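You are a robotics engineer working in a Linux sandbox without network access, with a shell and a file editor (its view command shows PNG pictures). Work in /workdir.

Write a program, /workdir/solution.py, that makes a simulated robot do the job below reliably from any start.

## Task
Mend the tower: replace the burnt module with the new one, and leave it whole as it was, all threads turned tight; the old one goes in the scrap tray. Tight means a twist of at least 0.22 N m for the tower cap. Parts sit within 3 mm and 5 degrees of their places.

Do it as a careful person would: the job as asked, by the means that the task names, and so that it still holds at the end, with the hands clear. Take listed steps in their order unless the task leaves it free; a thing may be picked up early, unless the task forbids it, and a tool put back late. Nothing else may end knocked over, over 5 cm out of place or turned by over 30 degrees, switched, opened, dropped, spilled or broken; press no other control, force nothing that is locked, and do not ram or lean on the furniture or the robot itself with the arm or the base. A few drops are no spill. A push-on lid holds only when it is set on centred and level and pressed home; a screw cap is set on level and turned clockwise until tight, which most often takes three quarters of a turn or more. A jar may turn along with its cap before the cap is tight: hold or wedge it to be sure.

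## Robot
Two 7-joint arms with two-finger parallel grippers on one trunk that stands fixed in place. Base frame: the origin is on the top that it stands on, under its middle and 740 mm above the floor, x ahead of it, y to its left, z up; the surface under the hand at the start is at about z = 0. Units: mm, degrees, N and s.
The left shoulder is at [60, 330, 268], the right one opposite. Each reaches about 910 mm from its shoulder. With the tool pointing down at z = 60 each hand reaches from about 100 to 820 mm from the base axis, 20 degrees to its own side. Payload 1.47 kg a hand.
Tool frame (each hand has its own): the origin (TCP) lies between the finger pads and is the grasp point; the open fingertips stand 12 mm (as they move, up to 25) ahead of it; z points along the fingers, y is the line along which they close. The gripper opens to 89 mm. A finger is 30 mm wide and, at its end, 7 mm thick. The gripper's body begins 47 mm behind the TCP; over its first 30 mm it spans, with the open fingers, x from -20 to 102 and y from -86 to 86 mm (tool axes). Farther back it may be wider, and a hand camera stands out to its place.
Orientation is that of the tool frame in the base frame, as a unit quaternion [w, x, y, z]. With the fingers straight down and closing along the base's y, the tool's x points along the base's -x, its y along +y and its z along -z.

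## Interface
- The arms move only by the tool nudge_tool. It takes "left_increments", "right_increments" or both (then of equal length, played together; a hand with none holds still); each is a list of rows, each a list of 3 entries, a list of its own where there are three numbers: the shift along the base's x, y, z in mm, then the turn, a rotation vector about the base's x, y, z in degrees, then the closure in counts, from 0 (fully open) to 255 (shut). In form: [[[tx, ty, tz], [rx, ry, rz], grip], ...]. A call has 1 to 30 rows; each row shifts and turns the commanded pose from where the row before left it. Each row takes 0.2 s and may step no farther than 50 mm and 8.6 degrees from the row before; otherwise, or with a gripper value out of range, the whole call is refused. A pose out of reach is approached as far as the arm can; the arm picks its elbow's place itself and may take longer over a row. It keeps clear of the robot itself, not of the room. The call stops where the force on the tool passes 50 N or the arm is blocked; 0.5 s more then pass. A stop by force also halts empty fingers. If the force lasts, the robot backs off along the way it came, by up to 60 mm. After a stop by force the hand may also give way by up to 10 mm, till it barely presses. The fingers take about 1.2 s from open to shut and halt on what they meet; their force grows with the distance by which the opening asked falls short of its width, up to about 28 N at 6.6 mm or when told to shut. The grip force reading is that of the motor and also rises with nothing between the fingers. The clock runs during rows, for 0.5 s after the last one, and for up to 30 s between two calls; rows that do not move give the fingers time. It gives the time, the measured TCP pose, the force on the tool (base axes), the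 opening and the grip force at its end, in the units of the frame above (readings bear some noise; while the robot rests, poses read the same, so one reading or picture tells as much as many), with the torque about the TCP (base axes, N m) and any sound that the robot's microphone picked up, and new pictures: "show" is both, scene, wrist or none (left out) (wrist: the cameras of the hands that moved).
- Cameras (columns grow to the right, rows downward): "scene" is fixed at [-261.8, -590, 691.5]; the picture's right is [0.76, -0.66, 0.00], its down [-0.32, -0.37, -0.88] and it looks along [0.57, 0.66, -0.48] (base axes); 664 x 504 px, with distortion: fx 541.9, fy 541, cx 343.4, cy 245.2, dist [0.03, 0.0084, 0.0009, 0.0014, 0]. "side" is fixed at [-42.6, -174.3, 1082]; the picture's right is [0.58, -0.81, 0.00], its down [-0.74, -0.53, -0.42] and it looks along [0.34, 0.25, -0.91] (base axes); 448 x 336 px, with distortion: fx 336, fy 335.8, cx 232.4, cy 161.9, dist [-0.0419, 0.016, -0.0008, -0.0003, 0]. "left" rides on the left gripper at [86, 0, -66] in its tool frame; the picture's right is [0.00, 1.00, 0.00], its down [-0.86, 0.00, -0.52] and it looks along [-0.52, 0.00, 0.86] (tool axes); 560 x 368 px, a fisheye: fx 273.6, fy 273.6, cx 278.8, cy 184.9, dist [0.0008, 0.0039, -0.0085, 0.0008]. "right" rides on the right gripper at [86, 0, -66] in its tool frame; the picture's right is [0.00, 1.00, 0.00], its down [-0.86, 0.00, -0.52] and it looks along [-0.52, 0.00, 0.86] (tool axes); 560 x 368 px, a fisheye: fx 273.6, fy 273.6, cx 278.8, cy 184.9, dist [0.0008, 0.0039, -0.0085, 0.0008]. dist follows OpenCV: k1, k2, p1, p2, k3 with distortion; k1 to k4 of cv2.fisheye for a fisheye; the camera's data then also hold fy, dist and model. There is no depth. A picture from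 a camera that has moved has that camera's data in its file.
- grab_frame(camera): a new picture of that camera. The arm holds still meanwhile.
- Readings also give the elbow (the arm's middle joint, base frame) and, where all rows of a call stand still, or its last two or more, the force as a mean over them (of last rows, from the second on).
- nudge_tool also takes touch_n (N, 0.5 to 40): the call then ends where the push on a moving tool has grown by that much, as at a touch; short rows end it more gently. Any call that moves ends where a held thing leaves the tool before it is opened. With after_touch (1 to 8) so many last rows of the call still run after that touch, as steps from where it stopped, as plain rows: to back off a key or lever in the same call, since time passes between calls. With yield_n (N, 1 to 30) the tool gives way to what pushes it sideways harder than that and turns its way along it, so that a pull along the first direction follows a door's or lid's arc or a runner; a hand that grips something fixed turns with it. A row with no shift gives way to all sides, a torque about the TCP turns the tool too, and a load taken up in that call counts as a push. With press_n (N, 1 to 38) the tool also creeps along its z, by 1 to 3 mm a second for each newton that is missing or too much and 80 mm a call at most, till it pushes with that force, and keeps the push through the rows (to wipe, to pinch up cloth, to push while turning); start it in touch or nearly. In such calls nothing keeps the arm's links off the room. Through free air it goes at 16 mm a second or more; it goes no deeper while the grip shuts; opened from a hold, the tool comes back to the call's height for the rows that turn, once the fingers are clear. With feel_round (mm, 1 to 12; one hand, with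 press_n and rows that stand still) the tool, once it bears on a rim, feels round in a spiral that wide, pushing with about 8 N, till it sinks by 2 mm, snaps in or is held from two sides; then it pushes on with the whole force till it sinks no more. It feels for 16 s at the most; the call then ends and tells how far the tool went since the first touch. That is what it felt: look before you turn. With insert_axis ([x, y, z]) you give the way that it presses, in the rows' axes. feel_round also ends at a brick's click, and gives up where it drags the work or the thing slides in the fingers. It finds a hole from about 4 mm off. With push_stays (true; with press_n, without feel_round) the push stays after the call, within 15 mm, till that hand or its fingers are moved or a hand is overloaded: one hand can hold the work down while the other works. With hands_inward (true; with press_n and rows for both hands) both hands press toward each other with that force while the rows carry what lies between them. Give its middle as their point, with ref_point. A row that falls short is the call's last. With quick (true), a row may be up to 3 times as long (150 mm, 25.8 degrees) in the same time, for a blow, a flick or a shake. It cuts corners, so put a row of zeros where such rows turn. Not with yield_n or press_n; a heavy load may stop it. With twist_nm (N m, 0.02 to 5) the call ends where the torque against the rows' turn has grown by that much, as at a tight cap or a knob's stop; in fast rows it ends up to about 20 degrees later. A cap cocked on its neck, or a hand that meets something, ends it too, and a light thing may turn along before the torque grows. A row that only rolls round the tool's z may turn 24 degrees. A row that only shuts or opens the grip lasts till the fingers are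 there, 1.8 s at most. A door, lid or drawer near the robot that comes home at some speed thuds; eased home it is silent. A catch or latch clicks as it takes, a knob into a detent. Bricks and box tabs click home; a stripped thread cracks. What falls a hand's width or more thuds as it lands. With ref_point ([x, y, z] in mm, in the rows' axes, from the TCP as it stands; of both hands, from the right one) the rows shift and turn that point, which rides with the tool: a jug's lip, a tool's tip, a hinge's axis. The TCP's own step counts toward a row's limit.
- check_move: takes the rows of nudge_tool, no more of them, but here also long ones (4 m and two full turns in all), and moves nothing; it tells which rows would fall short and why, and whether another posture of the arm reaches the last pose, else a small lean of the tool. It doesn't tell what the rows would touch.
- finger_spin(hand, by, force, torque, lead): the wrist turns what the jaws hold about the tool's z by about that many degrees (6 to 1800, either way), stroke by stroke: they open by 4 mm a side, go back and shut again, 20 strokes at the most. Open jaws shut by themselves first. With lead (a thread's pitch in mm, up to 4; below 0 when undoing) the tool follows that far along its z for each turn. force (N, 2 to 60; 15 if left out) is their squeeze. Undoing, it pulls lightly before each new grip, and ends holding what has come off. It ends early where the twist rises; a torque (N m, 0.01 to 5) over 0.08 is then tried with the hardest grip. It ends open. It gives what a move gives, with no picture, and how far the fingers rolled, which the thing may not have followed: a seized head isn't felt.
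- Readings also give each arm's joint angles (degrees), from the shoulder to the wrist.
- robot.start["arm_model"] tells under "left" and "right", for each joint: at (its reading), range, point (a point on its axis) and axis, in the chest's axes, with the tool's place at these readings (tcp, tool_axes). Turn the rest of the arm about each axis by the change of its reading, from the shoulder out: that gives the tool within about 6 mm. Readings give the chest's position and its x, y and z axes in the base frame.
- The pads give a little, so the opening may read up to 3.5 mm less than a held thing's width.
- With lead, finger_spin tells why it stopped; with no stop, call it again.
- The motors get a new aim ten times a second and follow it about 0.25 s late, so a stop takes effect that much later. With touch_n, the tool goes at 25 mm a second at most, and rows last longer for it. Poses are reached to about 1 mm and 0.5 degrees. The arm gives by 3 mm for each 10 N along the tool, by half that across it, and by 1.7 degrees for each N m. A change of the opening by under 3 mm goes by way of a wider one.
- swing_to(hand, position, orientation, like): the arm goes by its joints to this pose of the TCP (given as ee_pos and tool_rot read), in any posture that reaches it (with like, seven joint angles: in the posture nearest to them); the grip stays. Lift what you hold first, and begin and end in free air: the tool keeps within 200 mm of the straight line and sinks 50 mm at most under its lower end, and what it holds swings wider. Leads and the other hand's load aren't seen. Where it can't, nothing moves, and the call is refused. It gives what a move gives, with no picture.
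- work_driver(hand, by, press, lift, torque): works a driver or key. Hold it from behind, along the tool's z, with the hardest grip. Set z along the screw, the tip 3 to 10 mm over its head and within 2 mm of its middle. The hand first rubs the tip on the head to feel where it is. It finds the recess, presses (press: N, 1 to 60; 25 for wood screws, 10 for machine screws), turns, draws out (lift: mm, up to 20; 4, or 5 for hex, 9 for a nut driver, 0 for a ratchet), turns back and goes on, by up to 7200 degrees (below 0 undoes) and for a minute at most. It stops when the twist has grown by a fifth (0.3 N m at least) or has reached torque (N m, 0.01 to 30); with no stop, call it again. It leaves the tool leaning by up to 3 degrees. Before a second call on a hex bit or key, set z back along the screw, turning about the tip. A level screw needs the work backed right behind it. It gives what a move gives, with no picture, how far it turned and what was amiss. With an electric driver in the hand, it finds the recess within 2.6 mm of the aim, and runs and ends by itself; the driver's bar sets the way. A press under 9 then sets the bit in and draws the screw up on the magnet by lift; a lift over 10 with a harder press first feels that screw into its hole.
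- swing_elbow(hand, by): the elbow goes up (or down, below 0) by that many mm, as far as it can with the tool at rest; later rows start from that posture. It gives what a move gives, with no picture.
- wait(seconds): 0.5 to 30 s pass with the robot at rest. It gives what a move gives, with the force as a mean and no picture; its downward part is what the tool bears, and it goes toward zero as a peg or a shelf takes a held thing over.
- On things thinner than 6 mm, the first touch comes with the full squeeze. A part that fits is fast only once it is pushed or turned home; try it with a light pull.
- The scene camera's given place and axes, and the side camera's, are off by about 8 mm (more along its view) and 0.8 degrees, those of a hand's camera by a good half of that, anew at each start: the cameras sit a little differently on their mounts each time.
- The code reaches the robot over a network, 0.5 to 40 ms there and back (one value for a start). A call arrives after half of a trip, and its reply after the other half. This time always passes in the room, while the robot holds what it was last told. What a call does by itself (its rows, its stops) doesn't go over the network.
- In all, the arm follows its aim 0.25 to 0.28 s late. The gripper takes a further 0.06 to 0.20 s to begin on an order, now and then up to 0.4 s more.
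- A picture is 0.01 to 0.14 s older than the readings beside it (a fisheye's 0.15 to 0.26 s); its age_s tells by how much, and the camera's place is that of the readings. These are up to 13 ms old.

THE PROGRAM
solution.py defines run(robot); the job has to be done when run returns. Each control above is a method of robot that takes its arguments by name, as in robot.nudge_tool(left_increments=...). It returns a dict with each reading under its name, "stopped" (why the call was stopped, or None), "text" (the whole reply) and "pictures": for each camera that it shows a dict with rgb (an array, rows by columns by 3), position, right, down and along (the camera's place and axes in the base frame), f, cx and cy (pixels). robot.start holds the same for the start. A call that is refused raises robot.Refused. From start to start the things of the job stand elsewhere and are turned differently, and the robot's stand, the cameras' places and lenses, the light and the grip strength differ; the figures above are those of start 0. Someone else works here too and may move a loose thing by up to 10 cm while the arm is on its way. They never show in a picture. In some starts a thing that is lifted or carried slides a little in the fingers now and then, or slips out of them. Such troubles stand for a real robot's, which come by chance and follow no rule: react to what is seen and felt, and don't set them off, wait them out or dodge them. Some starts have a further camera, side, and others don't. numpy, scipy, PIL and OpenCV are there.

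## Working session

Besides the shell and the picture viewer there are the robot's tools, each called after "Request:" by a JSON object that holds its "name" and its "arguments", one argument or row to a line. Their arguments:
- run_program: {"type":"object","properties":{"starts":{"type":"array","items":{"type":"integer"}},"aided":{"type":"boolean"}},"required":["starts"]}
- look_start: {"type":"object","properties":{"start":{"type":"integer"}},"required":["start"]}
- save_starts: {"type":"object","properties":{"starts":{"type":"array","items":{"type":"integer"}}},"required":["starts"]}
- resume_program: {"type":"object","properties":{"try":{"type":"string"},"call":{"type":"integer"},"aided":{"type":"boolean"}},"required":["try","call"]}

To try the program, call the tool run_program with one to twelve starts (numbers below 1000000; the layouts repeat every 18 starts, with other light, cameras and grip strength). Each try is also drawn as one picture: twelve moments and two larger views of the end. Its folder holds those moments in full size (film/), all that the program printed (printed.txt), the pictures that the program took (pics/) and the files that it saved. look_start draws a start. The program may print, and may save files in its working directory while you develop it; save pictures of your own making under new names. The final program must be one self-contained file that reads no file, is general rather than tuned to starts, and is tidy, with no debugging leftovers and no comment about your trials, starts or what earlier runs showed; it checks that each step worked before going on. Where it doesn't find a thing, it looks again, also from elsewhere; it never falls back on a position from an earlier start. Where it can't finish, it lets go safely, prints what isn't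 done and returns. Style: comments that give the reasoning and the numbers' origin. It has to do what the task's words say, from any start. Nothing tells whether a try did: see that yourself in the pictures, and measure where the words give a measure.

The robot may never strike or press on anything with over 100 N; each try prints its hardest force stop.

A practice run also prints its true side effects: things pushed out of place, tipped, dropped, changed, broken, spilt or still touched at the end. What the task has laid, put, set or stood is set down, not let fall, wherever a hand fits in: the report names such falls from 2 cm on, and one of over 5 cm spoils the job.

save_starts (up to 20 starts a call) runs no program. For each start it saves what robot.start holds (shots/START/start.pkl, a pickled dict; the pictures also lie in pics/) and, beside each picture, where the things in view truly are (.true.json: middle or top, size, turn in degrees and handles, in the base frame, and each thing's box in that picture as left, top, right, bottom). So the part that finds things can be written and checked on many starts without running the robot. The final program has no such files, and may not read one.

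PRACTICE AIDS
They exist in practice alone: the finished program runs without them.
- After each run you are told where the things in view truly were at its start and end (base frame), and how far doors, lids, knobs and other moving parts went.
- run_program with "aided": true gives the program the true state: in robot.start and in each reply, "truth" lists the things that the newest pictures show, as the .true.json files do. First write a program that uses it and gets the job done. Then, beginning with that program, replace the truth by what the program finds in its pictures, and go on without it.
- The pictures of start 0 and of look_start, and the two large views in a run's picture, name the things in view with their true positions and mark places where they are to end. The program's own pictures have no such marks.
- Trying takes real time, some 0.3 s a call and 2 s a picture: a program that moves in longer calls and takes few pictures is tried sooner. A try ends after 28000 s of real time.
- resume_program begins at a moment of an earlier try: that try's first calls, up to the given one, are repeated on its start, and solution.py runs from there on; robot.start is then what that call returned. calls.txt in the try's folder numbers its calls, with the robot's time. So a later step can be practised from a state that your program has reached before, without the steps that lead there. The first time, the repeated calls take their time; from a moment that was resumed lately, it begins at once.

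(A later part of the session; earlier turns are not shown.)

```bash
cd /workdir; cat src/e_arm.py
```

```text
# ------------------------------------------------------------------------------ the arms

SHUT, AJAR, OPEN = 255, 80, 38       # closures; the last two leave about 62 and 75 mm
LENS = np.array([86.0, 0.0, -66.0])  # the hand camera's stated place in the tool frame


def hand_axes(heading, lean=0.0):
    """The tool's orientations for headings (where its camera looks), fingers leaning that way."""
    return turn(np.multiply.outer(heading, UP)) @ turn([0, 180 - lean, 0])


class Rig:
    """The robot and its latest readings."""

    def __init__(self, robot):
        self.robot, self.reading = robot, robot.start

    def call(self, control, **arguments):
        try:
            self.reading = getattr(self.robot, control)(**arguments)
        except self.robot.Refused as refusal:
            raise Retry(f"{control} was refused: {refusal}") from refusal
        return self.reading["stopped"]


class Arm(Chain):
    """One arm's readings, moves and camera."""

    def __init__(self, rig, side):
        super().__init__(rig.reading, side)
        self.rig, self.side = rig, side
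        self.closure, self.grip = 0, None
        self.clear_height = 0.0  # where it is safe to move sideways from the present place
        self.mount = None        # the camera's error on its mount, once measured
        self.lens_axes = self.orientation.T @ View(rig.reading["pictures"][side]).axes

    def read(self, name):
        return np.array(self.rig.reading[f"{self.side}_{name}"], float)

    @property
    def position(self):
        return self.read("ee_pos")

    @property
    def orientation(self):
        return Rotation.from_quat(np.roll(self.read("tool_rot"), -1)).as_matrix()

    @property
    def posture(self):
        return self.read("joint angles")

    @property
    def load(self):
        return self.grip.balls if self.grip else NO_BALLS

    def play(self, steps, **options):
        """Run steps of shift and turn; tells why they were stopped, or None."""
        rows = [[list(step[:3]), list(step[3:]), self.closure] for step in np.array(steps).tolist()]
        for first in range(0, len(rows), 30):
            increments = {f"{self.side}_increments": rows[first:first + 30]}
            stopped = self.rig.call("nudge_tool", **increments, **options)
            if stopped:
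                return stopped
        return None

    def go(self, position, orientation=None, pace=20.0, **options):
        """Move in a line. Going by the difference to the readings cancels the arm's steady sag."""
        rotation = np.zeros(3) if orientation is None else turn_between(self.orientation, orientation)
        return self.play(steps_of(position - self.position, rotation, pace, 6.0), **options)

    def settle(self, position, orientation, tolerance=0.3):
        """Move, then correct till the readings agree; friction swallows some small steps."""
        for _ in range(6):
            shift, rotation = position - self.position, turn_between(self.orientation, orientation)
            if max(*np.abs(shift) * [1, 1, 0.4], *np.abs(rotation) * 0.5) < tolerance:
                return
            if self.play(steps_of(shift, rotation, 15.0, 6.0) + [np.zeros(6)] * 2):
                raise Retry("the hand was stopped on its way")

    def lower(self, depth, beyond=0.0, touch=8.0):
        """Go down by feel, slowly round the depth at which a touch is expected (if beyond)."""
        slow = min(beyond, depth)
        steps = steps_of((slow - depth) * UP, np.zeros(3), 5.0, 1.0) if depth > slow else []
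        if beyond:
            steps += steps_of(-(slow + beyond) * UP, np.zeros(3), 1.5, 1.0)
        return self.play(steps, touch_n=touch)

    def roll(self, degrees, lead=0.0, **options):
        """Turn the upright hand anticlockwise as seen from above; tells how far it got."""
        before, axis = self.orientation, -self.orientation[:, 2]
        self.play(steps_of(lead * degrees / 360 * UP, degrees * axis, 5.0, 20.0), **options)
        short = (degrees - turn_between(before, self.orientation)[2]) * np.sign(degrees)
        return abs(degrees) - ((short + 20) % 360 - 20)

    def set_fingers(self, closure):
        if closure != self.closure:
            self.closure = closure
            self.play([np.zeros(6)])

    def holds_part(self):
        return 2 * RADIUS - 5 < self.read("opening") < 2 * RADIUS + 3  # the pads give by 3.5

    def twist(self, readings=1):
        """The torque against a clockwise turn. One reading has about 0.03 N m of noise."""
        torques = [self.read("wrist_torque")[2]]
        for _ in range(readings - 1):
            self.rig.call("wait", seconds=0.5)
            torques.append(self.read("wrist_torque")[2])
        return np.mean(torques)

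    def rise(self):
        if self.position[2] < self.clear_height - 5:
            return self.go(at_height(self.position, self.clear_height), pace=10.0)
        return None

    def can_follow(self, positions, orientations):
        """Ask the robot, which knows its body best, whether these poses are in reach in turn."""
        positions = np.vstack([self.position, positions])
        orientations = np.vstack([[self.orientation], orientations])
        steps = zip(np.diff(positions, axis=0), turn_between(orientations[:-1], orientations[1:]))
        rows = [[shift.tolist(), rotation.tolist(), self.closure] for shift, rotation in steps]
        reply = self.rig.robot.check_move(**{f"{self.side}_increments": rows})
        return "fall short" not in reply["text"]

    def swing(self, goal):
        """Go straight in joint angles, in pieces that keep within what swing_to allows."""
        postures = np.linspace(self.posture, goal, 9)
        tcp, tool = self.forward(postures)[:2]
        bulge = np.linalg.norm(tcp - np.linspace(tcp[0], tcp[-1], 9), axis=1).max()
        if bulge > 100 or tcp[:, 2].min() < min(tcp[0, 2], tcp[-1, 2]) - 25:
            self.swing(postures[4])
            self.swing(goal)
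        elif self.rig.call("swing_to", hand=self.side, position=tcp[-1].tolist(), like=goal.tolist(),
                           orientation=np.roll(Rotation.from_matrix(tool[-1]).as_quat(), 1).tolist()):
            raise Retry("the arm was stopped on its way")

    def view(self):
        """A picture from the hand at rest, placed by the tool's reading and the measured mount."""
        self.rig.call("wait", seconds=0.7)  # the arm's lag and the picture's age
        view = View(self.rig.robot.grab_frame(camera=self.side)["pictures"][self.side])
        view.given = self.position + self.orientation @ LENS, self.orientation @ self.lens_axes
        view.remount(np.zeros(6) if self.mount is None else self.mount)
        return view


def steps_of(shift, rotation, longest, widest):
    count = int(np.ceil(max(np.linalg.norm(shift) / longest, np.linalg.norm(rotation) / widest, 1)))
    return [np.r_[shift, rotation] / count] * count


@dataclass
class Station:
    """A run of tool poses that one arm can follow, such as down to a part, and its postures."""
    arm: Arm
    positions: np.ndarray
    orientations: np.ndarray
    postures: np.ndarray
    load: np.ndarray
    cost: float


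class Pilot:
    """Chooses postures and routes that keep both arms clear of the room and of each other."""
    WEIGHTS = np.array([1, 1, 0.8, 1, 0.5, 0.5, 0.25])  # roughly how far each joint moves things
    LEAST_GAP, TRAVEL_GAP = 5.0, 22.0

    def __init__(self, arms, room):
        self.arms, self.room = arms, room
        self.random = np.random.default_rng(0)

    def other(self, arm):
        return self.arms[arm is self.arms[0]]

    def fixtures(self, arm):
        """The parts of the robot that cannot get out of an arm's way."""
        other = self.other(arm)
        return np.vstack([balls_of(MAST), other.link_balls[other.link_of == 0], [*other.shoulder, 54]])

    def travel(self, a, b):
        return np.linalg.norm((a - b) * self.WEIGHTS, axis=-1)

    def gaps(self, arm, postures, load, ignored=(), obstacles=NO_BALLS):
        """Each posture's least distance to the room, the robot, the arm itself and the table."""
        balls = arm.balls(postures, load)
        link = np.r_[arm.link_of, np.full(balls.shape[1] - len(arm.link_of), 7)]
        # Fingertips and load are meant to come down to the table; all that is behind them is not.
        bulk = balls[:, np.r_[arm.link_of > 2, arm.hand_balls[:, 2] < -30, np.zeros(len(load), bool)]]
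        # The robot picks its elbow's place itself, up to some 20 mm from where it is expected.
        padded = balls + np.outer((link == 3) | (link == 4), [0, 0, 0, 20])
        return np.min([self.room.clearance(padded[:, link > 2], ignored),
                       gap_between(balls[:, link > 1], np.vstack([self.fixtures(arm), obstacles])),
                       gap_between(balls[:, link == 7], balls[:, link < 6]),
                       gap_between(balls[:, (link == 5) | (link == 6)], balls[:, link < 3]),
                       (bulk[..., 2] - bulk[..., 3]).min(1)], axis=0)

    def plan(self, arm, positions, orientations, costs=0.0, load=NO_BALLS, **surroundings):
        """The best of several runs of poses (arrays: run by pose) for an arm, or None."""
        run = np.arange(max(700, 6 * len(positions))) % len(positions)
        # Seven joints reach a pose in many ways: try from near the present posture and from afar.
        near = arm.posture + self.random.normal(0, 25, (len(run), 7))
        afar = self.random.uniform([-170, -80, -170, 40, -60, 40, -170],
                                   [170, 80, 170, 140, 60, 130, 170], (len(run), 7))
        postures = np.where(self.random.random((len(run), 1)) < 0.4, near, afar)
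        history, worst = np.zeros((len(run), 0, 7)), np.tile([50.0, 40.0, 1.0], (len(run), 1))
        for step in range(positions.shape[1]):
            postures, arrived = arm.solve(postures, positions[run, step], orientations[run, step],
                                          4 if step else 25)
            gaps = np.full(len(run), -1.0)
            able = arrived & (arm.slack(postures) > 8)
            if able.any():
                gaps[able] = self.gaps(arm, postures[able], load, **surroundings)
            worst = np.minimum(worst, np.c_[gaps, arm.slack(postures), arm.agility(postures)])
            keep = (gaps > self.LEAST_GAP) & (worst[:, 2] > 0.08)
            if not keep.any():
                return None
            history = np.hstack([history, postures[:, None]])[keep]
            run, postures, worst = run[keep], postures[keep], worst[keep]
        # Little room, a joint near its limit, an awkward posture, a low elbow and a long way cost.
        elbow = arm.forward(postures)[2][:, 3, 2]
        cost = ((np.array([30, 12, 0.2]) / worst).sum(1) + np.maximum(430 - elbow, 0) / 150
                + self.travel(history[:, 0], arm.posture) / 150
                + np.broadcast_to(costs, len(positions))[run])
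        best = np.argmin(cost)
        return Station(arm, positions[run[best]], orientations[run[best]], history[best], load,
                       cost[best])

    def between(self, a, b, spacing):
        return np.linspace(a, b, 2 + int(self.travel(a, b) / spacing))

    def route(self, arm, goal, obstacles=NO_BALLS):
        """Postures to swing through: straight if that is clear, else the shortest way round."""
        ends = np.array([arm.posture, goal])
        end_tcps, end_tools = arm.forward(ends)[:2]
        end_gaps = self.gaps(arm, ends, arm.load, obstacles=obstacles)

        def passable(postures):
            # Out of a tight place the gap has to grow; the fingers never tip much beyond level.
            tcp, tool = arm.forward(postures)[:2]
            opening_up = end_gaps - 3 + 0.1 * np.linalg.norm(tcp[:, None] - end_tcps, axis=2)
            need = np.minimum(self.TRAVEL_GAP, opening_up.min(1))
            return ((self.gaps(arm, postures, arm.load, obstacles=obstacles) > need)
                    & (tool[:, 2, 2] < -0.3) & (tcp[:, 2] > min(70, *end_tcps[:, 2] - 5)))

        nodes, checked = ends, {}
        for spread in (0, 12, 25, 40, 60, 60):
            lengths = self.travel(nodes[:, None], nodes) + 15
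            for _ in range(150):  # edges are only checked once a shortest way wants them
                for edge in (edge for edge, clear in checked.items() if not clear):
                    lengths[edge] = lengths[edge[::-1]] = 0
                distances, following = dijkstra(lengths, indices=1, return_predecessors=True)
                if np.isinf(distances[0]):
                    break
                way = [0]
                while way[-1] != 1:
                    way.append(following[way[-1]])
                for edge in zip(way, way[1:]):
                    if edge not in checked:
                        checked[edge] = passable(self.between(*nodes[list(edge)], 2.0)).all()
                    if not checked[edge]:
                        break
                else:
                    return nodes[way]
            lifted = np.vstack([arm.solve(ends, end_tcps + lift * UP, end_tools, 10)[0]
                                for lift in (60, 130, 220, 320)])
            blend = self.random.random((60, 1))
            mixed = (blend * self.random.choice(lifted, 60) + self.random.normal(0, spread + 8, (60, 7))
                     + (1 - blend) * self.random.choice(lifted, 60))
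            fresh = mixed if spread else np.vstack([lifted, mixed])
            nodes = np.vstack([nodes, fresh[(arm.slack(fresh) > 8) & passable(fresh)]])
        raise Retry(f"the {arm.side} arm found no clear route")

    def standing(self, arm):
        return arm.balls(arm.posture[None])[0]

    def drive(self, arm, goal):
        arm.clear_height = 0.0
        for posture in self.route(arm, goal, self.standing(self.other(arm)))[1:]:
            arm.swing(posture)

    def make_way(self, arm, needed, wanted):
        """Fold an idle arm away from the balls that the other one needs, or would like, to pass."""
        reach = self.random.uniform([180, -180, 380, -90], [450, 180, 600, 90], (150, 4))
        positions = at_height(arm.shoulder, 0) + reach[:, :1] * toward(reach[:, 1]) + reach[:, 2:3] * UP
        orientations = hand_axes(reach[:, 1] + 180 + reach[:, 3])
        moving = self.standing(arm)[np.sum(arm.link_of < 2):]
        for balls, gap in ((wanted, 110), (wanted, 60), (needed, 60), (needed, 35), (needed, 15)):
            if gap_between(moving, balls) > min(gap, 60):
                return
            rest = self.plan(arm, positions[:, None], orientations[:, None],
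                             obstacles=balls + [0, 0, 0, gap])
            if rest:
                self.drive(arm, rest.postures[0])
                return
        raise Retry(f"the {arm.side} arm cannot get out of the way")

    def swept(self, arm, postures, load):
        """The balls of many postures, thinned out to the largest in each 40 mm cube."""
        balls = arm.balls(postures, load).reshape(-1, 4)
        balls = balls[np.argsort(-balls[:, 3])]
        return balls[np.unique(balls[:, :3] // 40, axis=0, return_index=True)[1]]

    def arrive(self, station):
        """Bring an arm to the first pose of a station, with the other arm out of its way."""
        arm = station.arm
        way = self.route(arm, station.postures[0])
        passed = np.vstack([self.between(a, b, 15.0) for a, b in zip(way, way[1:])])
        needed = self.swept(arm, station.postures, station.load)
        self.make_way(self.other(arm), needed, np.vstack([needed, self.swept(arm, passed, arm.load)]))
        self.drive(arm, station.postures[0])
        arm.clear_height = station.positions[0, 2]
        if len(station.positions) > 1 and not arm.can_follow(station.positions, station.orientations):
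            raise Retry(f"the {arm.side} arm would fall short from this posture")

    def viewpoint(self, arm, point, aims, used):
        """A station that has a point at one of the aims (tool frame), from a side not yet used."""
        headings = np.arange(0, 360, 15.0)
        apart = np.abs((headings[:, None] - np.array(used) + 180) % 360 - 180).min(1, initial=110)
        for aim in np.array(aims, float):
            orientations = np.vstack([hand_axes(headings, lean) for lean in (0, -20, 20)])
            costs = np.tile((110 - apart) / 25, 3) + np.repeat([0, 0.6, 0.6], len(headings))
            # Thin balls along the line of sight, up to 190 mm from the point, keep it open.
            lengths = np.arange(120, np.linalg.norm(aim - LENS) - 190, 40)[:, None]
            sight = np.c_[LENS + lengths * unit(aim - LENS), np.full(len(lengths), 5)]
            station = self.plan(arm, (point - orientations @ aim)[:, None], orientations[:, None],
                                costs, sight)
            if station:
                return station
        return None
```

```bash
cd /workdir; cat src/f_job.py
```

```text
# ------------------------------------------------------------------------------ the job

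# An upright hand's palm meets the rod's tip with the TCP at z = 86. To hold the lowest module
# the hand leans by 32 degrees, camera down: the rod then passes beside the gripper's body.
PALM_STOP, LEAN = 86.0, 32.0
TIGHT = 0.38         # well over the 0.22 N m asked, and short of where the fingers slip (0.55)
CAP_LOOSE = THREAD_TURNS * THREAD_PITCH  # how high over its seat the cap rests before it bites
FAR_AIMS = [(-110, 0, 280), (-150, 0, 370), (-190, 0, 450)]  # where a thing looked at lies in the
CLOSE_AIMS = [(0, 0, 70), (-50, 0, 85), (-110, 0, 110)]      # tool frame; later ones are fallbacks


@dataclass
class Grip:
    """How a part sits in a hand: its foot and axis in the tool frame."""
    part: Part
    foot: np.ndarray
    axis: np.ndarray
    pictured: tuple = None  # foot and axis as the last picture gave them, with the fit's bias
    slid: float = 0.0       # mm or degrees, whichever is more, since it was taken

    @classmethod
    def planned(cls, part, lean):
        # Shut on a part, the fingertips stand 23 mm ahead of the TCP; they must stay above its
        # foot, and the palm above the rod.
        rise = 26.0 if part.colour == DARK else 28.0
        if not lean:
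            rise = np.clip(PALM_STOP + 4 - part.seat, rise, 36.0)
        to_tool = hand_axes(0.0, lean).T
        return cls(part, to_tool @ [lean / 8, 0, -rise], to_tool @ UP)

    @property
    def lean(self):
        """The hand's lean that holds the part upright."""
        return float(np.degrees(np.arctan2(-self.axis[0], -self.axis[2])))

    @property
    def balls(self):
        half = self.part.height / 2
        return np.array([[*(self.foot + half * self.axis), np.hypot(RADIUS, half)]])


class Job:
    def __init__(self, robot):
        self.rig = Rig(robot)
        self.arms = [Arm(self.rig, side) for side in ("left", "right")]
        self.arm = self.arms[0]  # the one at work
        seats = LOWEST_SEAT + MODULE_STEP * np.arange(4)
        self.burnt, self.new = Part("burnt module", GREEN, seats[0]), Part("new module", GREEN, seats[0])
        self.orange, self.red = Part("orange module", ORANGE, seats[1]), Part("red module", RED, seats[2])
        self.cap = Part("cap", DARK, seats[3])
        self.parts = [self.burnt, self.new, self.orange, self.red, self.cap]
        self.new.place = "lost"
        self.tight = False

        # Wherever the robot and the cameras are, with a little air round them, there is no wall.
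        body = np.vstack([balls_of(MAST)] + [arm.balls(arm.posture[None])[0] for arm in self.arms])
        inside = (body[:, None, :3] + (body[:, None, 3:] + 40) * toward(np.arange(0, 360, 45.0)))
        cameras = [picture["position"] for picture in robot.start["pictures"].values()]
        self.room = Room(self.parts, np.vstack([inside.reshape(-1, 3), cameras]))
        for ball in body[body[:, 2] < 140]:
            self.room.explain(ball, ball[3] + 15)
        self.pilot = Pilot(self.arms, self.room)
        self.looks = []  # points looked at, and from which heading

    # -------------------------------------------------------------------------- looking

    def look(self, point, aims=FAR_AIMS, arms=None):
        """A hand camera's picture of a point, from another side than earlier looks there."""
        used = [heading for seen, heading in self.looks if np.linalg.norm(seen - point) < 50][-3:]
        stations = [self.pilot.viewpoint(arm, point, aims, used) for arm in arms or self.arms]
        station = min(filter(None, stations), key=lambda s: s.cost + 2 * (s.arm is not self.arm), default=None)
        if station is None:
            raise Retry("no hand can get a view of that place")
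        self.arm = station.arm
        self.pilot.arrive(station)
        view = self.arm.view()
        self.looks.append((point, azimuth_of(view.axes[:, 2])))
        self.room.take_in(view)
        return view

    def fixed_views(self):
        names = [name for name in ("scene", "side") if name in self.rig.robot.start["pictures"]]
        return [View(self.rig.robot.grab_frame(camera=name)["pictures"][name]) for name in names]

    def search(self, name, spot, views=(), near=None):
        """Find a thing with a hand camera aimed at it. spot(view) gives a score and a place.

        Hints from the given and the fixed pictures are followed up first, then the least seen
        parts of the table. Gives the place and the picture that showed it.
        """
        tried = []
        for attempt in range(12):
            if attempt % 3 == 1:  # the arms have moved since, and may have uncovered it
                views = [*views, *self.fixed_views()]
            hints = [hint for hint in map(spot, views) if hint[0] > 0.25] + [(0.45, near)]
            hints = [(score - 0.3 * sum(flat_distance(point, t) < 60 for t in tried), point)
                     for score, point in hints if point is not None]
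            score, point = max(hints, key=lambda hint: hint[0], default=(0, None))
            point = at_height(point if score > 0.1 else self.least_seen(tried), 20)
            tried.append(point)
            try:
                views = [*views[-8:], self.look(point)]
            except Retry:
                continue
            score, place = spot(views[-1])
            if score > 0.6 and flat_distance(place, point) < 130:
                return place, views[-1]
        raise Trouble(f"the {name} cannot be found")

    def least_seen(self, tried):
        """The place on the table within reach that is farthest from where a hand has looked."""
        cells = FLOOR[ndimage.binary_closing(self.room.bare, iterations=20)]
        cells = cells[np.min([flat_distance(cells, arm.shoulder) for arm in self.arms], 0) < 650]
        bases = [arm.shoulder for arm in self.arms]
        if not len(cells):
            raise Trouble("the table cannot be seen")
        apart = np.min([flat_distance(cells, point) for point in tried + bases], 0)
        return cells[np.argmax(np.minimum(apart, 300) - 0.2 * flat_distance(cells, [0, 0]))]

    def spot_part(self, view, part, near=None):
        """The best place for a part standing upright on the table or in the tray, with a score."""
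        others = [other.centre for other in self.parts if other.place in ("table", "tray")
                  and other is not part] + [self.room.tower]
        found = [(0.0, None)]
        for point in patches(view, part.colour, part.height / 2 + 3):
            in_tray = self.in_tray(point)
            if (min(flat_distance(others, point)) > 35 and (in_tray or table_around(view, point, 42) > 0.3)
                    and (near is None or flat_distance(point, near) < 150)):
                foot = at_height(point, TRAY_FLOOR * in_tray)
                foot = fit_pose([view], part.shape, foot, UP, (part.colour, DARK), LEVEL)[0]
                found.append((likeness(view, part.shape, foot, UP, part.colour), foot))
        return max(found, key=lambda item: item[0])

    def in_tray(self, point):
        room = self.room
        return room.tray is not None and box_distance(point - room.tray, room.tray_yaw) < -10

    def spot_tray(self, view):
        scores = tray_scores(view)
        best = np.unravel_index(np.argmax(scores), scores.shape)
        return scores[best], np.r_[FLOOR[best[1:]][:2], TRAY_YAWS[best[0]]]

    def note_tray(self, place):
        self.room.tray, self.room.tray_yaw = at_height(place, 0), place[2]
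        self.room.explain(place, np.hypot(*TRAY_SIZE[:2]) / 2)

    def note_tower(self, foot):
        self.room.tower = foot
        self.room.explain(foot, PLATE_RADIUS)
        for part in self.on_rod():
            part.foot, part.axis = at_height(foot, part.seat), UP

    def note_part(self, part, foot, axis=UP):
        part.foot, part.axis = foot, axis
        part.place = "tray" if self.in_tray(part.centre) else "table"
        self.room.explain(part.centre, RADIUS + 10)

    def on_rod(self):
        return [part for part in self.parts if part.place == "rod"]

    def survey(self):
        """Find the things, and see the table round them from several sides."""
        for arm in self.arms:  # up and away from whatever stands unseen below
            arm.closure, arm.clear_height = OPEN, Room.TALLEST + 70
            arm.go(at_height(arm.position, max(arm.position[2], arm.clear_height)))
        views = [View(picture) for picture in self.rig.robot.start["pictures"].values()]
        for view in views:
            self.room.take_in(view)
        shape = stack_shape(self.on_rod())
        foot, view = self.search("tower", lambda v: spot_tower(v, shape), views)
        self.note_tower(foot)
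        views += [view] + [self.persist(self.look, at_height(foot, 20)) for _ in range(2)]
        self.note_tray(self.search("scrap tray", self.spot_tray, views)[0])
        self.note_part(self.new, self.search(self.new.name, lambda v: self.spot_part(v, self.new), views)[0])

    def calibrate(self, arm, part):
        """Measure a hand camera's mount, and with it exactly where the part or its tower stands."""
        on_rod = part.place == "rod"
        shape, foot = (stack_shape(self.on_rod()), self.room.tower) if on_rod else (part.shape, part.foot)
        colours = [band[3] for band in shape]
        views = [self.look(at_height(foot, 120 if on_rod else 25), CLOSE_AIMS, [arm]) for _ in range(4)]
        guess = np.mean([fit_pose([v], shape, foot, UP, colours, LEVEL, doubt=16)[0] for v in views], 0)
        mount, foot, share = fit_mount(views, shape, guess, colours)
        dbg('calib', arm.side, mount, foot, share)
        if share < 0.5:
            part.place = "rod" if on_rod else "lost"
            raise Retry("the close pictures do not agree with each other")
        arm.mount = mount
        if on_rod:
            self.note_tower(foot)
        else:
            self.note_part(part, foot)

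    def refresh(self, part):
        """Look at a loose part from where the hand is; tells how far it is from where it was."""
        view, before = self.arm.view(), part.foot
        score, foot = self.spot_part(view, part, before)
        dbg('refresh', part.name, score, foot, before)
        if score < (0.25 if part.place == "tray" else 0.65):  # the tray's red is mirrored in it
            part.place = "lost"
            raise Retry(f"the {part.name} does not stand where it was")
        self.note_part(part, foot)
        return flat_distance(foot, before)

    def find_again(self, part):
        self.note_part(part, self.search(part.name, lambda v: self.spot_part(v, part), near=part.foot)[0])

    def check_grip(self):
        """Make sure that the hand still has its part, and follow the part if it has slid.

        Flat pads leave a cylinder three ways to move: along the tool's x and z, and about its y.
        """
        arm, grip = self.arm, self.arm.grip
        part, view = grip.part, self.arm.view()
        self.check_hold()
        tcp, axes = arm.position, arm.orientation
        foot, axis = grip.pictured or (grip.foot, grip.axis)
        colours, before = (part.colour, DARK), (tcp + axes @ foot, axes @ axis)
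        now = fit_pose([view], part.shape, *before, colours, axes.T, axes.T[1:2], 8 if grip.pictured else 3)
        shares = [outline_share(view, part.shape, *pose, colours) for pose in (before, now)]
        seen_foot, seen_axis = (now[0] - tcp) @ axes, now[1] @ axes
        slid = max(np.linalg.norm(seen_foot - foot), angle(seen_axis, axis))
        dbg('grip', part.name, 'dfoot', seen_foot - foot, 'dang', angle(seen_axis, axis), 'shares', np.array(shares), 'open', arm.read('opening'))
        if not grip.pictured:
            grip.pictured = seen_foot, seen_axis
        elif slid > 0.7 and shares[0] < 0.8 * shares[1]:  # the old pose fits clearly worse
            grip.foot, grip.axis = grip.foot + seen_foot - foot, unit(grip.axis + seen_axis - axis)
            grip.pictured, grip.slid = (seen_foot, seen_axis), grip.slid + slid
            dbg('SLID', grip.slid)

    def check_hold(self):
        arm, part = self.arm, self.arm.grip.part
        part.foot = arm.position + arm.orientation @ arm.grip.foot
        if not arm.holds_part():
            part.place, arm.grip = "lost", None
            raise Retry(f"the {part.name} is not in the fingers")

    # -------------------------------------------------------------------------- planning

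    def station(self, arm, grip, place, feet, costs=0.0):
        """How an arm can go straight down with a grip till the foot is at one of some points."""
        part = grip.part
        if place == "rod" and part is self.cap:
            return self.stroke_station(arm, grip)
        if place == "rod" and grip.lean < LEAN - 6 and feet[0][2] + grip.foot[2] < PALM_STOP:
            return None
        headings = np.arange(0, 360, 10.0 if len(feet) == 1 else 30.0)
        orientations = np.tile(hand_axes(headings, grip.lean), (len(feet), 1, 1))
        lowest = np.repeat(feet, len(headings), 0) - orientations @ grip.foot
        depth = ROD_TOP + 35 - feet[0][2] if place == "rod" else 65
        lifts = np.linspace(depth, 0, 2 + int(depth / 35))[:, None] * UP
        return self.pilot.plan(arm, lowest[:, None] + lifts, np.repeat(orientations[:, None], len(lifts), 1),
                               np.repeat(np.broadcast_to(costs, len(feet)), len(headings)), grip.balls,
                               ignored=(part, "tower") if place == "rod" else (part,))

    def stroke_station(self, arm, grip):
        """Down onto the cap and clockwise from there, for as long a stroke as there is room."""
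        headings = np.arange(0, 360, 10.0)
        for sweep in (240, 180, 120, 90, 60):
            turns = np.r_[0, np.arange(0, sweep + 1, 30.0), sweep]
            heights = np.r_[ROD_TOP + 35, np.full(len(turns) - 2, self.cap.seat), ROD_TOP + 35]
            positions = self.room.tower + (heights + grip.foot[2])[:, None] * UP
            orientations = np.stack([hand_axes(headings - angle_) for angle_ in turns], 1)
            station = self.pilot.plan(arm, np.tile(positions, (len(headings), 1, 1)), orientations,
                                      120 / sweep, ignored=("tower",))
            if station and (station.cost < 5.5 or sweep < 120):
                return station
        return None

    def free_spots(self, near, count):
        """Places of bare table with room round them, the best first, and what speaks against each."""
        room = self.room
        cells = FLOOR[::8, ::8].reshape(-1, 3)
        space = ndimage.distance_transform_edt(room.bare)[::8, ::8].ravel() * CELL
        space = np.min([space, box_distance(cells - room.tray, room.tray_yaw)]
                       + [flat_distance(cells, middle) - radius for middle, radius, _ in room.posts(())], 0)
        costs = flat_distance(cells, near) / 250 + np.maximum(110 - space, 0) / 30
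        best = [i for i in np.argsort(costs) if space[i] > RADIUS + 15][:count]
< truncated 8 characters >if not best:
            raise Trouble("there is no free place on the table")
        return cells[best], costs[best]

    def destination(self, arm, grip, goal):
        room = self.room
        if goal == "rod":
            return self.station(arm, grip, goal, [at_height(room.tower, grip.part.seat)])
        if goal == "tray":  # the middle, or 20 mm from it
            offsets = np.vstack([np.zeros(3), 20 * toward(room.tray_yaw + np.arange(0, 360, 90.0))])
            return self.station(arm, grip, goal, room.tray + TRAY_FLOOR * UP + offsets, [0, 1, 1, 1, 1])
        return self.station(arm, grip, goal, *self.free_spots(grip.part.foot, 12))

    def ways(self, part):
        """The arms and grips that a part can be handled with, the arm at work first."""
        return [(arm, Grip.planned(part, lean)) for arm in (self.arm, self.pilot.other(self.arm))
                for lean in ((0,) if part is self.cap else (0, LEAN))]

    def choose_arm(self):
        """Begin with the arm that has the least trouble with the hardest places."""
        def trouble(arm):
            low = Grip.planned(self.new, LEAN)
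            stations = [self.destination(arm, Grip.planned(self.cap, 0), "rod"),
                        self.destination(arm, low, "rod"), self.destination(arm, low, "tray"),
                        self.station(arm, low, "table", [self.new.foot])]
            dbg('arm', arm.side, [s and round(s.cost, 1) for s in stations])
            return sum(min(s.cost, worst) if s else worst for s, worst in zip(stations, (30, 30, 7, 7)))
        self.arm = min(self.arms, key=trouble)

    def handover(self, grip, goal):
        """Where to set a part down so that another grip, or the other hand, can take it on."""
        part = grip.part
        onward = [way for way in self.ways(part) if self.destination(*way, goal)]
        if not onward:
            return self.destination(self.arm, grip, "table")
        for spot in self.free_spots(self.room.tray if goal == "tray" else self.room.tower, 60)[0][::3]:
            here = self.station(self.arm, grip, "table", [spot])
            if here and here.cost < 6 and any(
                    (there := self.station(*way, "table", [spot])) and there.cost < 6 for way in onward):
                return here
        return None

    # -------------------------------------------------------------------------- handling

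    def persist(self, step, *arguments):
        """Run a step; after a setback free the hands and try afresh."""
        for _ in range(10):
            try:
                return step(*arguments)
            except Retry as setback:
                print(f"Trying again: {setback}.")
                self.recover()
        raise Trouble("ten attempts at one step failed")

    def recover(self):
        for arm in self.arms:
            if arm.grip and not arm.holds_part():
                arm.grip.part.foot = arm.position + arm.orientation @ arm.grip.foot
                arm.grip.part.place, arm.grip = "lost", None
            if not arm.grip:
                arm.set_fingers(OPEN)
            arm.rise()

    def bring(self, part, goal):
        """Get a part from wherever it is to the "table", the "tray" or its seat on the "rod"."""
        for _ in range(8):
            if part.place == "lost":
                self.find_again(part)
            if part.place == "hand":
                self.put(goal)
            elif part.place != goal or goal == "rod" and not self.seated(part):
                self.take(part, goal)
            else:
                return
        raise Retry(f"the {part.name} has been moved about without getting there")

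    def seated(self, part):
        return self.tight if part is self.cap else abs(part.foot[2] - part.seat) < 2

    def take(self, part, goal):
        """Pick a part up, if possible in a way that also serves to put it where it is to go."""
        options = []
        for arm, grip in self.ways(part):
            station = self.station(arm, grip, part.place, [part.foot])
            if station:
                onward = self.destination(arm, grip, goal)
                options.append((station.cost + (onward.cost if onward else 12) + grip.lean / LEAN
                                + 2 * (arm is not self.arm), station, grip))
                dbg('way', part.name, arm.side, grip.lean, station.cost, onward and onward.cost)
                if options[-1][0] < 9:  # good enough
                    break
        if not options:
            self.look(at_height(part.foot, 20))  # it may be only unseen space that is in the way
            raise Retry(f"no hand can get at the {part.name}")
        _, station, grip = min(options, key=lambda option: option[0])
        arm = self.arm = station.arm
        if arm.mount is None:
            self.calibrate(arm, part)
            return
        self.pilot.arrive(station)
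        if part is self.cap and part.place == "rod":
            self.unscrew(station, grip)
        else:
            self.grasp(station.orientations[0], grip)
        self.check_grip()
        stopped = arm.rise()
        self.check_hold()
        if stopped:
            raise Retry(f"the {part.name} caught as it was lifted")

    def grasp(self, orientation, grip):
        arm, part = self.arm, grip.part
        loose = part.place != "rod"
        if loose and self.refresh(part) > 20:
            raise Retry(f"the {part.name} has moved")
        target = part.foot - orientation @ grip.foot
        arm.settle(at_height(target, arm.clear_height - 15), orientation, 1.5)
        if arm.lower(arm.position[2] - target[2]):
            raise Retry(f"the hand met something on its way down to the {part.name}")
        if loose and self.refresh(part) > 6:
            raise Retry(f"the {part.name} has moved")
        arm.settle(target, orientation, 0.5)
        axes = arm.orientation
        # The pads centre the part and stand it along themselves; the rest stays as it was.
        foot = target + orientation @ grip.foot
        grip.foot, grip.axis = (foot - arm.position) @ axes * [1, 0, 1], unit(UP @ axes * [1, 0, 1])
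        arm.set_fingers(SHUT)
        arm.grip, part.place = grip, "hand"

    def put(self, goal):
        arm, grip = self.arm, self.arm.grip
        part = grip.part
        self.check_grip()
        if goal == "rod" and grip.slid > (3 if part is self.cap else 6):
            goal = "table"  # to be taken anew
        station = self.destination(arm, grip, goal)
        if station is None:
            station, goal = self.handover(grip, goal), "table"
        if station is None:
            raise Retry(f"there is no place in reach for the {part.name}")
        heading, foot = azimuth_of(-station.orientations[0, :, 0]), station.positions[-1] + station.orientations[-1] @ grip.foot
        self.pilot.arrive(station)
        slid = grip.slid
        self.check_grip()
        if grip.slid > slid + 3:
            return
        orientation = hand_axes(heading, grip.lean)
        if goal != "rod":
            self.set_down(foot, orientation)
        elif part is self.cap:
            self.screw_on(station, orientation)
        else:
            self.slide_on(orientation)

    def foot_height(self):
        self.check_hold()
        return self.arm.grip.part.foot[2]

    def let_go(self, place):
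        arm, part = self.arm, self.arm.grip.part
        arm.set_fingers(AJAR if place == "tray" else OPEN)
        arm.grip, part.place, part.axis = None, place, UP
        arm.rise()
        arm.set_fingers(OPEN)

    def set_down(self, foot, orientation):
        arm, part = self.arm, self.arm.grip.part
        arm.settle(foot + 50 * UP - orientation @ arm.grip.foot, orientation, 2.0)
        touched = arm.lower(self.foot_height() - foot[2], beyond=8, touch=4)
        dbg('set down', part.name, self.foot_height(), arm.read('ft_force'))
        if self.foot_height() > foot[2] + 6 or not touched:
            self.room.bare &= flat_distance(FLOOR, foot) > 60
            raise Retry(f"the {part.name} did not come to rest at the height expected")
        self.let_go("tray" if self.in_tray(foot) else "table")
        self.refresh(part)

    def find_rod(self, orientation, depth):
        """Lower the held part over the rod's tip till its foot is down to a height.

        The bore leaves about 1 mm of play; with a greater error the hand feels for it.
        """
        arm, part = self.arm, self.arm.grip.part
        arm.settle(at_height(self.room.tower, ROD_TOP + 3) - orientation @ arm.grip.foot, orientation)
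        dbg(self.foot_height(), 'over rod', part.foot - self.room.tower)
        arm.lower(0, beyond=self.foot_height() - depth + 6, touch=4)
        dbg(self.foot_height(), 'on rod', part.foot - self.room.tower, arm.read('ft_force'))
        for _ in range(2):
            if self.foot_height() > depth:
                arm.play([np.zeros(6)] * 2, press_n=6, feel_round=5, insert_axis=[0, 0, -1])
                dbg(self.foot_height(), 'felt', part.foot - self.room.tower, self.rig.reading['text'][-300:])
        if self.foot_height() > depth:
            arm.grip.slid = np.inf
            raise Retry(f"the {part.name} did not go over the rod")

    def slide_on(self, orientation):
        arm, part = self.arm, self.arm.grip.part
        self.find_rod(orientation, 113)  # a bore that is off catches at 127, or under the thread at 118
        line = arm.position
        for _ in range(6):
            touched = arm.lower(self.foot_height() - part.seat, beyond=6, touch=5)
            dbg(self.foot_height(), 'slide', part.foot - self.room.tower, arm.read('ft_force'), bool(touched))
            if self.foot_height() < part.seat + 2:
                break
            arm.go(at_height(line, arm.position[2] + 2))  # it binds: ease it and go on
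        if self.foot_height() > part.seat + 8:
            arm.grip.slid = np.inf
            raise Retry(f"the {part.name} does not slide down the rod")
        self.let_go("rod")
        self.check_seat(part)

    def check_seat(self, part):
        view = self.arm.view()
        foot = at_height(self.room.tower, part.seat)
        part.foot = fit_pose([view], part.shape, foot, UP, (part.colour,), UP[None], doubt=5)[0]
        share = outline_share(view, part.shape, part.foot, UP, (part.colour,))
        dbg('seat', part.name, part.foot[2] - part.seat, share, likeness(view, part.shape, part.foot, UP, part.colour))
        if share < 0.25:
            part.place = "lost"

    # -------------------------------------------------------------------------- the thread

    def regrip_cap(self, orientation, back, foot):
        """Let go of the cap, turn back, and take it again, centred, with its foot at a height."""
        arm = self.arm
        arm.set_fingers(AJAR)
        if back:
            arm.roll(back)
        arm.settle(at_height(self.room.tower, foot + Grip.planned(self.cap, 0).foot[2]), orientation, 0.7)
        arm.set_fingers(SHUT)
        if not arm.holds_part():
            self.cap.place = "lost"
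            raise Retry("the cap is not in the fingers")

    def unscrew(self, station, grip):
        """Turn the cap anticlockwise stroke by stroke, till a light pull lifts it."""
        arm, cap, sweep = self.arm, self.cap, 30.0 * (len(station.positions) - 3)
        self.tight = False
        if arm.lower(arm.position[2] - cap.foot[2] - grip.foot[2]):
            raise Retry("the hand met something on its way down to the cap")
        turned = sweep
        for _ in range(int(360 * (THREAD_TURNS + 3) / sweep)):
            self.regrip_cap(station.orientations[-1], -turned, cap.foot[2])
            turned = arm.roll(sweep, THREAD_PITCH)
            cap.foot[2] = min(cap.foot[2] + turned / 360 * THREAD_PITCH, cap.seat + CAP_LOOSE + 0.2)
            dbg('undo', turned, cap.foot[2], arm.position, arm.read('ft_force'), arm.posture)
            if cap.foot[2] > cap.seat + CAP_LOOSE + 0.1 and not arm.go(arm.position + 14 * UP, pace=1.5, touch_n=8):
                arm.grip, cap.place = grip, "hand"
                return
        raise Trouble("the cap does not come off")

    def screw_on(self, station, orientation):
        """Set the cap on its thread and turn it clockwise, stroke by stroke, till it is tight."""
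        arm, cap, sweep = self.arm, self.cap, 30.0 * (len(station.positions) - 3)
        idle = arm.twist(4)
        self.find_rod(orientation, cap.seat + CAP_LOOSE + 2)
        arm.grip, cap.place, cap.axis = None, "rod", UP
        cap.foot = at_height(self.room.tower, cap.seat + CAP_LOOSE)
        total = turned = 0.0
        snug = False
        while total < 360 * (THREAD_TURNS + 2) and not self.tight:
            if total:
                self.regrip_cap(station.orientations[0], turned, cap.foot[2])
            if snug:  # from here the twist grows by 0.016 N m a degree: go on in small steps
                turned = 0.0
                for _ in range(12):
                    turned += arm.roll(-5)
                    dbg('  step', turned, arm.twist() - idle)
                    self.tight = arm.twist() - idle > TIGHT - 0.05 and arm.twist(4) - idle > TIGHT
                    if self.tight:
                        break
            else:
                turned = arm.roll(-sweep, THREAD_PITCH, twist_nm=0.15)
            snug = self.rig.reading["stopped"] or arm.twist() - idle > 0.15
            total += max(turned, 5)
            cap.foot[2] = max(cap.seat + CAP_LOOSE - total / 360 * THREAD_PITCH, cap.seat)
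            dbg('do up', turned, total, arm.twist() - idle, arm.position, arm.read('ft_force'), self.rig.reading['stopped'])
        arm.set_fingers(OPEN)
        arm.rise()
        self.check_seat(cap)
        # A cap that binds early, or stands high, is cocked; it comes off again for a fresh start.
        self.tight &= total > 360 * (THREAD_TURNS - 1) and cap.foot[2] < cap.seat + 2


def run(robot):
    job = Job(robot)
    steps = [("find the tower, the new module and the scrap tray", job.survey, ()),
             ("choose an arm", job.choose_arm, ()),
             ("unscrew the cap", job.bring, (job.cap, "table")),
             ("take off the red module", job.bring, (job.red, "table")),
             ("take off the orange module", job.bring, (job.orange, "table")),
             ("put the burnt module in the scrap tray", job.bring, (job.burnt, "tray")),
             ("fit the new module", job.bring, (job.new, "rod")),
             ("put the orange module back", job.bring, (job.orange, "rod")),
             ("put the red module back", job.bring, (job.red, "rod")),
             ("screw the cap on tight", job.bring, (job.cap, "rod"))]
    for index, (name, step, arguments) in enumerate(steps):
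        try:
            dbg('==', name)
            job.persist(step, *arguments)
        except (Trouble, Retry) as trouble:
            print(f"Stopped: {trouble}. Not done: {'; '.join(s[0] for s in steps[index:])}.")
            return
    print("The tower is mended.")
```

```bash
cd /workdir; cat build.sh dev/dbg.py dev/ld.py dev/ed.py; ls runs dev
```

```text
#!/bin/bash
# build.sh dev [extra] | final
cd /workdir
if [ "$1" = dev ]; then cat src/*.py dev/dbg.py $2 > solution.py
else cat src/*.py | grep -v "dbg(" > solution.py; fi
python3 -m py_compile solution.py && wc -l solution.py


# ---- development only
import pickle as _pk, time as _time, traceback as _tb
np.set_printoptions(suppress=True, precision=2, linewidth=200)
_S = {'t': 0, 'n': 0, 'calls': 0, 'truth': None}
def dbg(*a):
    with open('log.txt', 'a') as f:
        print(f"[{_S['calls']} {_S['t']:.0f}s]", *[round(float(x), 2) if isinstance(x, (float, np.floating)) else x for x in a], file=f)
class _Spy:
    def __init__(s, r): s._r = r; s.start = r.start; s.Refused = r.Refused
    def __getattr__(s, name):
        def f(**kw):
            _S['calls'] += 1
            try: r = getattr(s._r, name)(**kw)
            except s.Refused as x:
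                dbg('REFUSED', name, str(kw)[:300], x); raise
            _S['t'] = r.get('time_s', _S['t'])
            if r.get('truth'): _S['truth'] = r['truth']
            st = r.get('stopped')
            if st and 'as was asked' not in st and 'amount asked' not in st: dbg('STOP', name, st)
            if 'short' in r['text'] or 'out of reach' in r['text']: dbg('SHORT', name, [l for l in r['text'].split('\n') if 'short' in l or 'out of reach' in l])
            for l in r['text'].split('\n'):
                if 'sound' in l or 'heard' in l or 'thud' in l: dbg('SOUND', l)
            if name == 'swing_to':
                e = np.abs(np.array(r[kw['hand'] + '_joint angles']) - kw['like']).max()
                dbg('  swing', kw['hand'], np.round(kw['position']), np.round(kw['like']), 'off %.0f' % e if e > 4 else '')
            return r
        return f
_view = Arm.view
def _v(self):
    v = _view(self)
    _pk.dump(dict(call=_S['calls'], side=self.side, given=v.given, mount=self.mount, tcp=self.position, R=self.orientation, truth=_S['truth'],
                  grip=self.grip and (self.grip.part.name, self.grip.foot, self.grip.axis, self.grip.pictured)), open('views.pkl', 'ab'))
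    return v
Arm.view = _v
_print = print
def print(*a, **k):
    _print(*a, **k)
    if 'file' not in k: dbg('PRINT', *a)
_run = run
_init = Job.__init__
def _i(self, r): _init(self, r); _S['job'] = self
Job.__init__ = _i
def run(robot):
    t0 = _time.time(); c0 = _time.process_time()
    try: _run(_Spy(robot))
    finally:
        r = _S['job'].room
        _pk.dump(dict(bare=r.bare, explained=r.explained, unseen=np.packbits(r.unseen), inside=r.inside, tower=r.tower, tray=r.tray, tray_yaw=r.tray_yaw), open('room.pkl', 'wb'))
        _print('sim %.0f s, %d calls, real %.0f s, cpu %.0f s' % (_S['t'], _S['calls'], _time.time() - t0, _time.process_time() - c0))
import os as _os, json as _js, copy as _cp
_persist = Job.persist
def _state(j):
    r = j.room
    return dict(parts=[dict(p.__dict__) for p in j.parts], tight=j.tight, arm=j.arms.index(j.arm), looks=j.looks,
                arms=[dict(mount=a.mount, closure=a.closure, clear_height=a.clear_height) for a in j.arms],
                room={k: getattr(r, k) for k in ('tower', 'tray', 'tray_yaw', 'inside', 'bare', 'explained', 'unseen')})
def _p(self, step, *a):
    if _S.get('depth'): return _persist(self, step, *a)
    _S['step'] = _S.get('step', -1) + 1
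    if _S['step'] < _S.get('from', 0): return
    _pk.dump(dict(_state(self), step=_S['step'], start=_S['start']), open(f"state_{_S['step']}_{_S['calls']}.pkl", 'wb'))
    _S['depth'] = 1
    try: return _persist(self, step, *a)
    finally: _S['depth'] = 0
Job.persist = _p
def _i(self, r):
    res = globals().get('RESUME')
    if res:
        st = _pk.load(open(res, 'rb')); now = r.start; r.start = st['start']
    _S['start'] = r.start
    _init(self, r); _S['job'] = self
    if res:
        self.rig.call('wait', seconds=0.5); _S['from'] = st['step']; _S['calls'] += int(res.split('_')[-1][:-4])
        for p, d in zip(self.parts, st['parts']): p.__dict__.update(d)
        for p, d in zip(self.arms, st['arms']): p.__dict__.update(d)
        self.room.__dict__.update(st['room']); self.tight, self.arm, self.looks = st['tight'], self.arms[st['arm']], st['looks']
Job.__init__ = _i
_hold = Job.check_hold
def _h(self):
    _hold(self); p = self.arm.grip.part
    for t in _S['truth'] or []:
        if p.name in t['name'] and _S.get('lt') != _S['calls']:
            _S['lt'] = _S['calls']; ax = self.arm.orientation @ self.arm.grip.axis
            e = np.array(t['centre']) - p.foot - ax * (p.height / 2 + .3)
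            if np.abs(e).max() > 1.2 or abs(t.get('tilt', 0) - angle(ax, UP)) > 2: dbg('   TRUTH-model', e, 'tilt', t.get('tilt'), angle(ax, UP))
Job.check_hold = _h
import glob,pickle,sys,json,time
for _f in sorted(glob.glob('/workdir/src/*.py')): exec(compile(open(_f).read(),_f,'exec'))
np.set_printoptions(suppress=True,precision=2,linewidth=200)
def start(s): return pickle.load(open(f'/workdir/shots/{s}/start.pkl','rb'))
def truth(s):
    T={}
    for k in (s,s%18,s%18+18):
      for f in glob.glob(f'/workdir/shots/{k}/pics/*.true.json'):
        for t in json.load(open(f))['things']: T[t['name']]=t
    if 'scrap tray' not in T: T['scrap tray']=dict(centre=T['scrap']['top'],yaw=T['scrap']['yaw'])
    return T
def dbg(*a): print(*a)
def pic(f):
    p=json.load(open(f.replace('.png','.json'))); p=p.get('camera',p) if isinstance(p.get('camera'),dict) else p; p['rgb']=cv2.imread(f)[:,:,::-1]; return p
PAL=np.uint8([[255,255,255],[200,120,60],[0,0,0],[0,200,0],[0,160,255],[0,0,255]])
def wrist_views(run):
    out=[]; fs=sorted(f for f in glob.glob(f'{run}/pics/*.png') if ('left' in f or 'right' in f) and '/000_' not in f)
    with open(f'{run}/views.pkl','rb') as h:
        while True:
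            try: out.append(pickle.load(h))
            except EOFError: break
    fs=fs[len(fs)-len(out):]
    D={}
    for m,f in zip(out,fs): m['file']=f; D[int(f.split('/')[-1].split('_')[0])]=m
    return D
def mview(m):
    v=View(pic(m['file'])); v.given=m['given']; v.remount(np.zeros(6) if m['mount'] is None else m['mount']); return v
class Fake:
    class Refused(Exception): pass
def load_job(run,state=None,final=True):
    fs=sorted(glob.glob(f'{run}/state_*'),key=lambda f:int(f.split('_')[-2]))
    st=pickle.load(open(fs[-1 if state is None else state],'rb')); r=Fake(); r.start=st['start']; j=Job(r)
    for p, d in zip(j.parts, st['parts']): p.__dict__.update(d)
    for p, d in zip(j.arms, st['arms']): p.__dict__.update(d)
    j.room.__dict__.update(st['room'])
    if final:
        R=pickle.load(open(f'{run}/room.pkl','rb')); R['unseen']=np.unpackbits(R['unseen']).reshape(j.room.unseen.shape)>0; j.room.__dict__.update(R)
    return j
def room_image(room,k=2):
    room.update()
    h=(room.field<=0).sum(2)*8; im=cv2.cvtColor(np.uint8(np.clip(cv2.resize(h.astype(np.float32),None,fx=2,fy=2,interpolation=0),0,255)),cv2.COLOR_GRAY2BGR); im[room.bare,0]=200
    cv2.drawContours(im,cv2.findContours(np.uint8(room.explained),cv2.RETR_LIST,1)[0],-1,(0,0,255))
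    return cv2.resize(im[::-1,::-1],None,fx=k,fy=k,interpolation=0)
def sub(f,old,new,n=1):
    p='/workdir/src/'+f; s=open(p).read()
    assert s.count(old)>=1,('missing',old[:80]); assert n==0 or s.count(old)==n,('count',s.count(old),old[:80])
    open(p,'w').write(s.replace(old,new))
def span(f,a,b,new):
    p='/workdir/src/'+f; s=open(p).read(); assert s.count(a)==1,(s.count(a),a); i=s.index(a); j=s.index(b,i+1) if b else len(s)
    open(p,'w').write(s[:i]+new+s[j:])
dev:
am.py
base.py
dbg.py
e1.py
e2.py
e3.py
e4.py
e5.py
ed.py
hit.npy
kin.py
lab.py
ld.py
t1.py
t10.py
t2.py
t3.py
t4.py
t5.py
t6.py
t7.py
t8.py
t9.py

runs:
002_start13
004_start3
005_start3
006_start3
007_start3
008_start3
009_start0
009_start23
009_start24
011_start3
012_start13
012_start3
012_start7
012_start8
```

```bash
cd /workdir; cat mont.py; ls shots/13/pics shots/7/pics runs/012_start13 runs/012_start13/pics; python3 mont.py v/m.png 2 1 shots/13/pics/000_scene.png shots/7/pics/000_scene.png shots/8/pics/000_scene.png shots/2/pics/000_scene.png
```

```text
import sys,cv2,numpy as np
# usage: mont.py out cols scale files...
out,cols,sc=sys.argv[1],int(sys.argv[2]),float(sys.argv[3])
ims=[]
for f in sys.argv[4:]:
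    im=cv2.imread(f)
    if ims: im=cv2.resize(im,(ims[0].shape[1],ims[0].shape[0]),interpolation=cv2.INTER_CUBIC)
    else: im=cv2.resize(im,None,fx=sc,fy=sc,interpolation=cv2.INTER_CUBIC if sc>=1 else cv2.INTER_AREA)
    cv2.putText(im,f.split('/')[-1][:-4],(5,20),0,0.6,(0,255,255),2); ims.append(im)
while len(ims)%cols: ims.append(ims[0]*0)
cv2.imwrite(out,np.vstack([np.hstack(ims[i:i+cols]) for i in range(0,len(ims),cols)]))
runs/012_start13:
calls.txt
film
film.png
log.txt
pics
printed.txt
room.pkl
solution.py
state_0_0.pkl
state_1_31.pkl
state_2_31.pkl
views.pkl

runs/012_start13/pics:
000_left.json
000_left.png
000_right.json
000_right.png
000_scene.json
000_scene.png
000_side.json
000_side.png
006_left.json
006_left.png
017_left.json
017_left.png
020_left.json
020_left.png
026_left.json
026_left.png
031_left.json
031_left.png
032_scene.json
032_scene.png
033_side.json
033_side.png
037_left.json
037_left.png
041_right.json
041_right.png
048_right.json
048_right.png
051_right.json
051_right.png
055_right.json
055_right.png
059_right.json
059_right.png
063_right.json
063_right.png
072_left.json
072_left.png
077_left.json
077_left.png
083_left.json
083_left.png
090_left.json
090_left.png
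096_left.json
096_left.png
100_left.json
100_left.png
105_left.json
105_left.png
109_left.json
109_left.png

shots/13/pics:
000_left.json
000_left.png
000_left.true.json
000_right.json
000_right.png
000_right.true.json
000_scene.json
000_scene.png
000_scene.true.json
000_side.json
000_side.png
000_side.true.json

shots/7/pics:
000_left.json
000_left.png
000_left.true.json
000_right.json
000_right.png
000_right.true.json
000_scene.json
000_scene.png
000_scene.true.json
000_side.json
000_side.png
000_side.true.json
```

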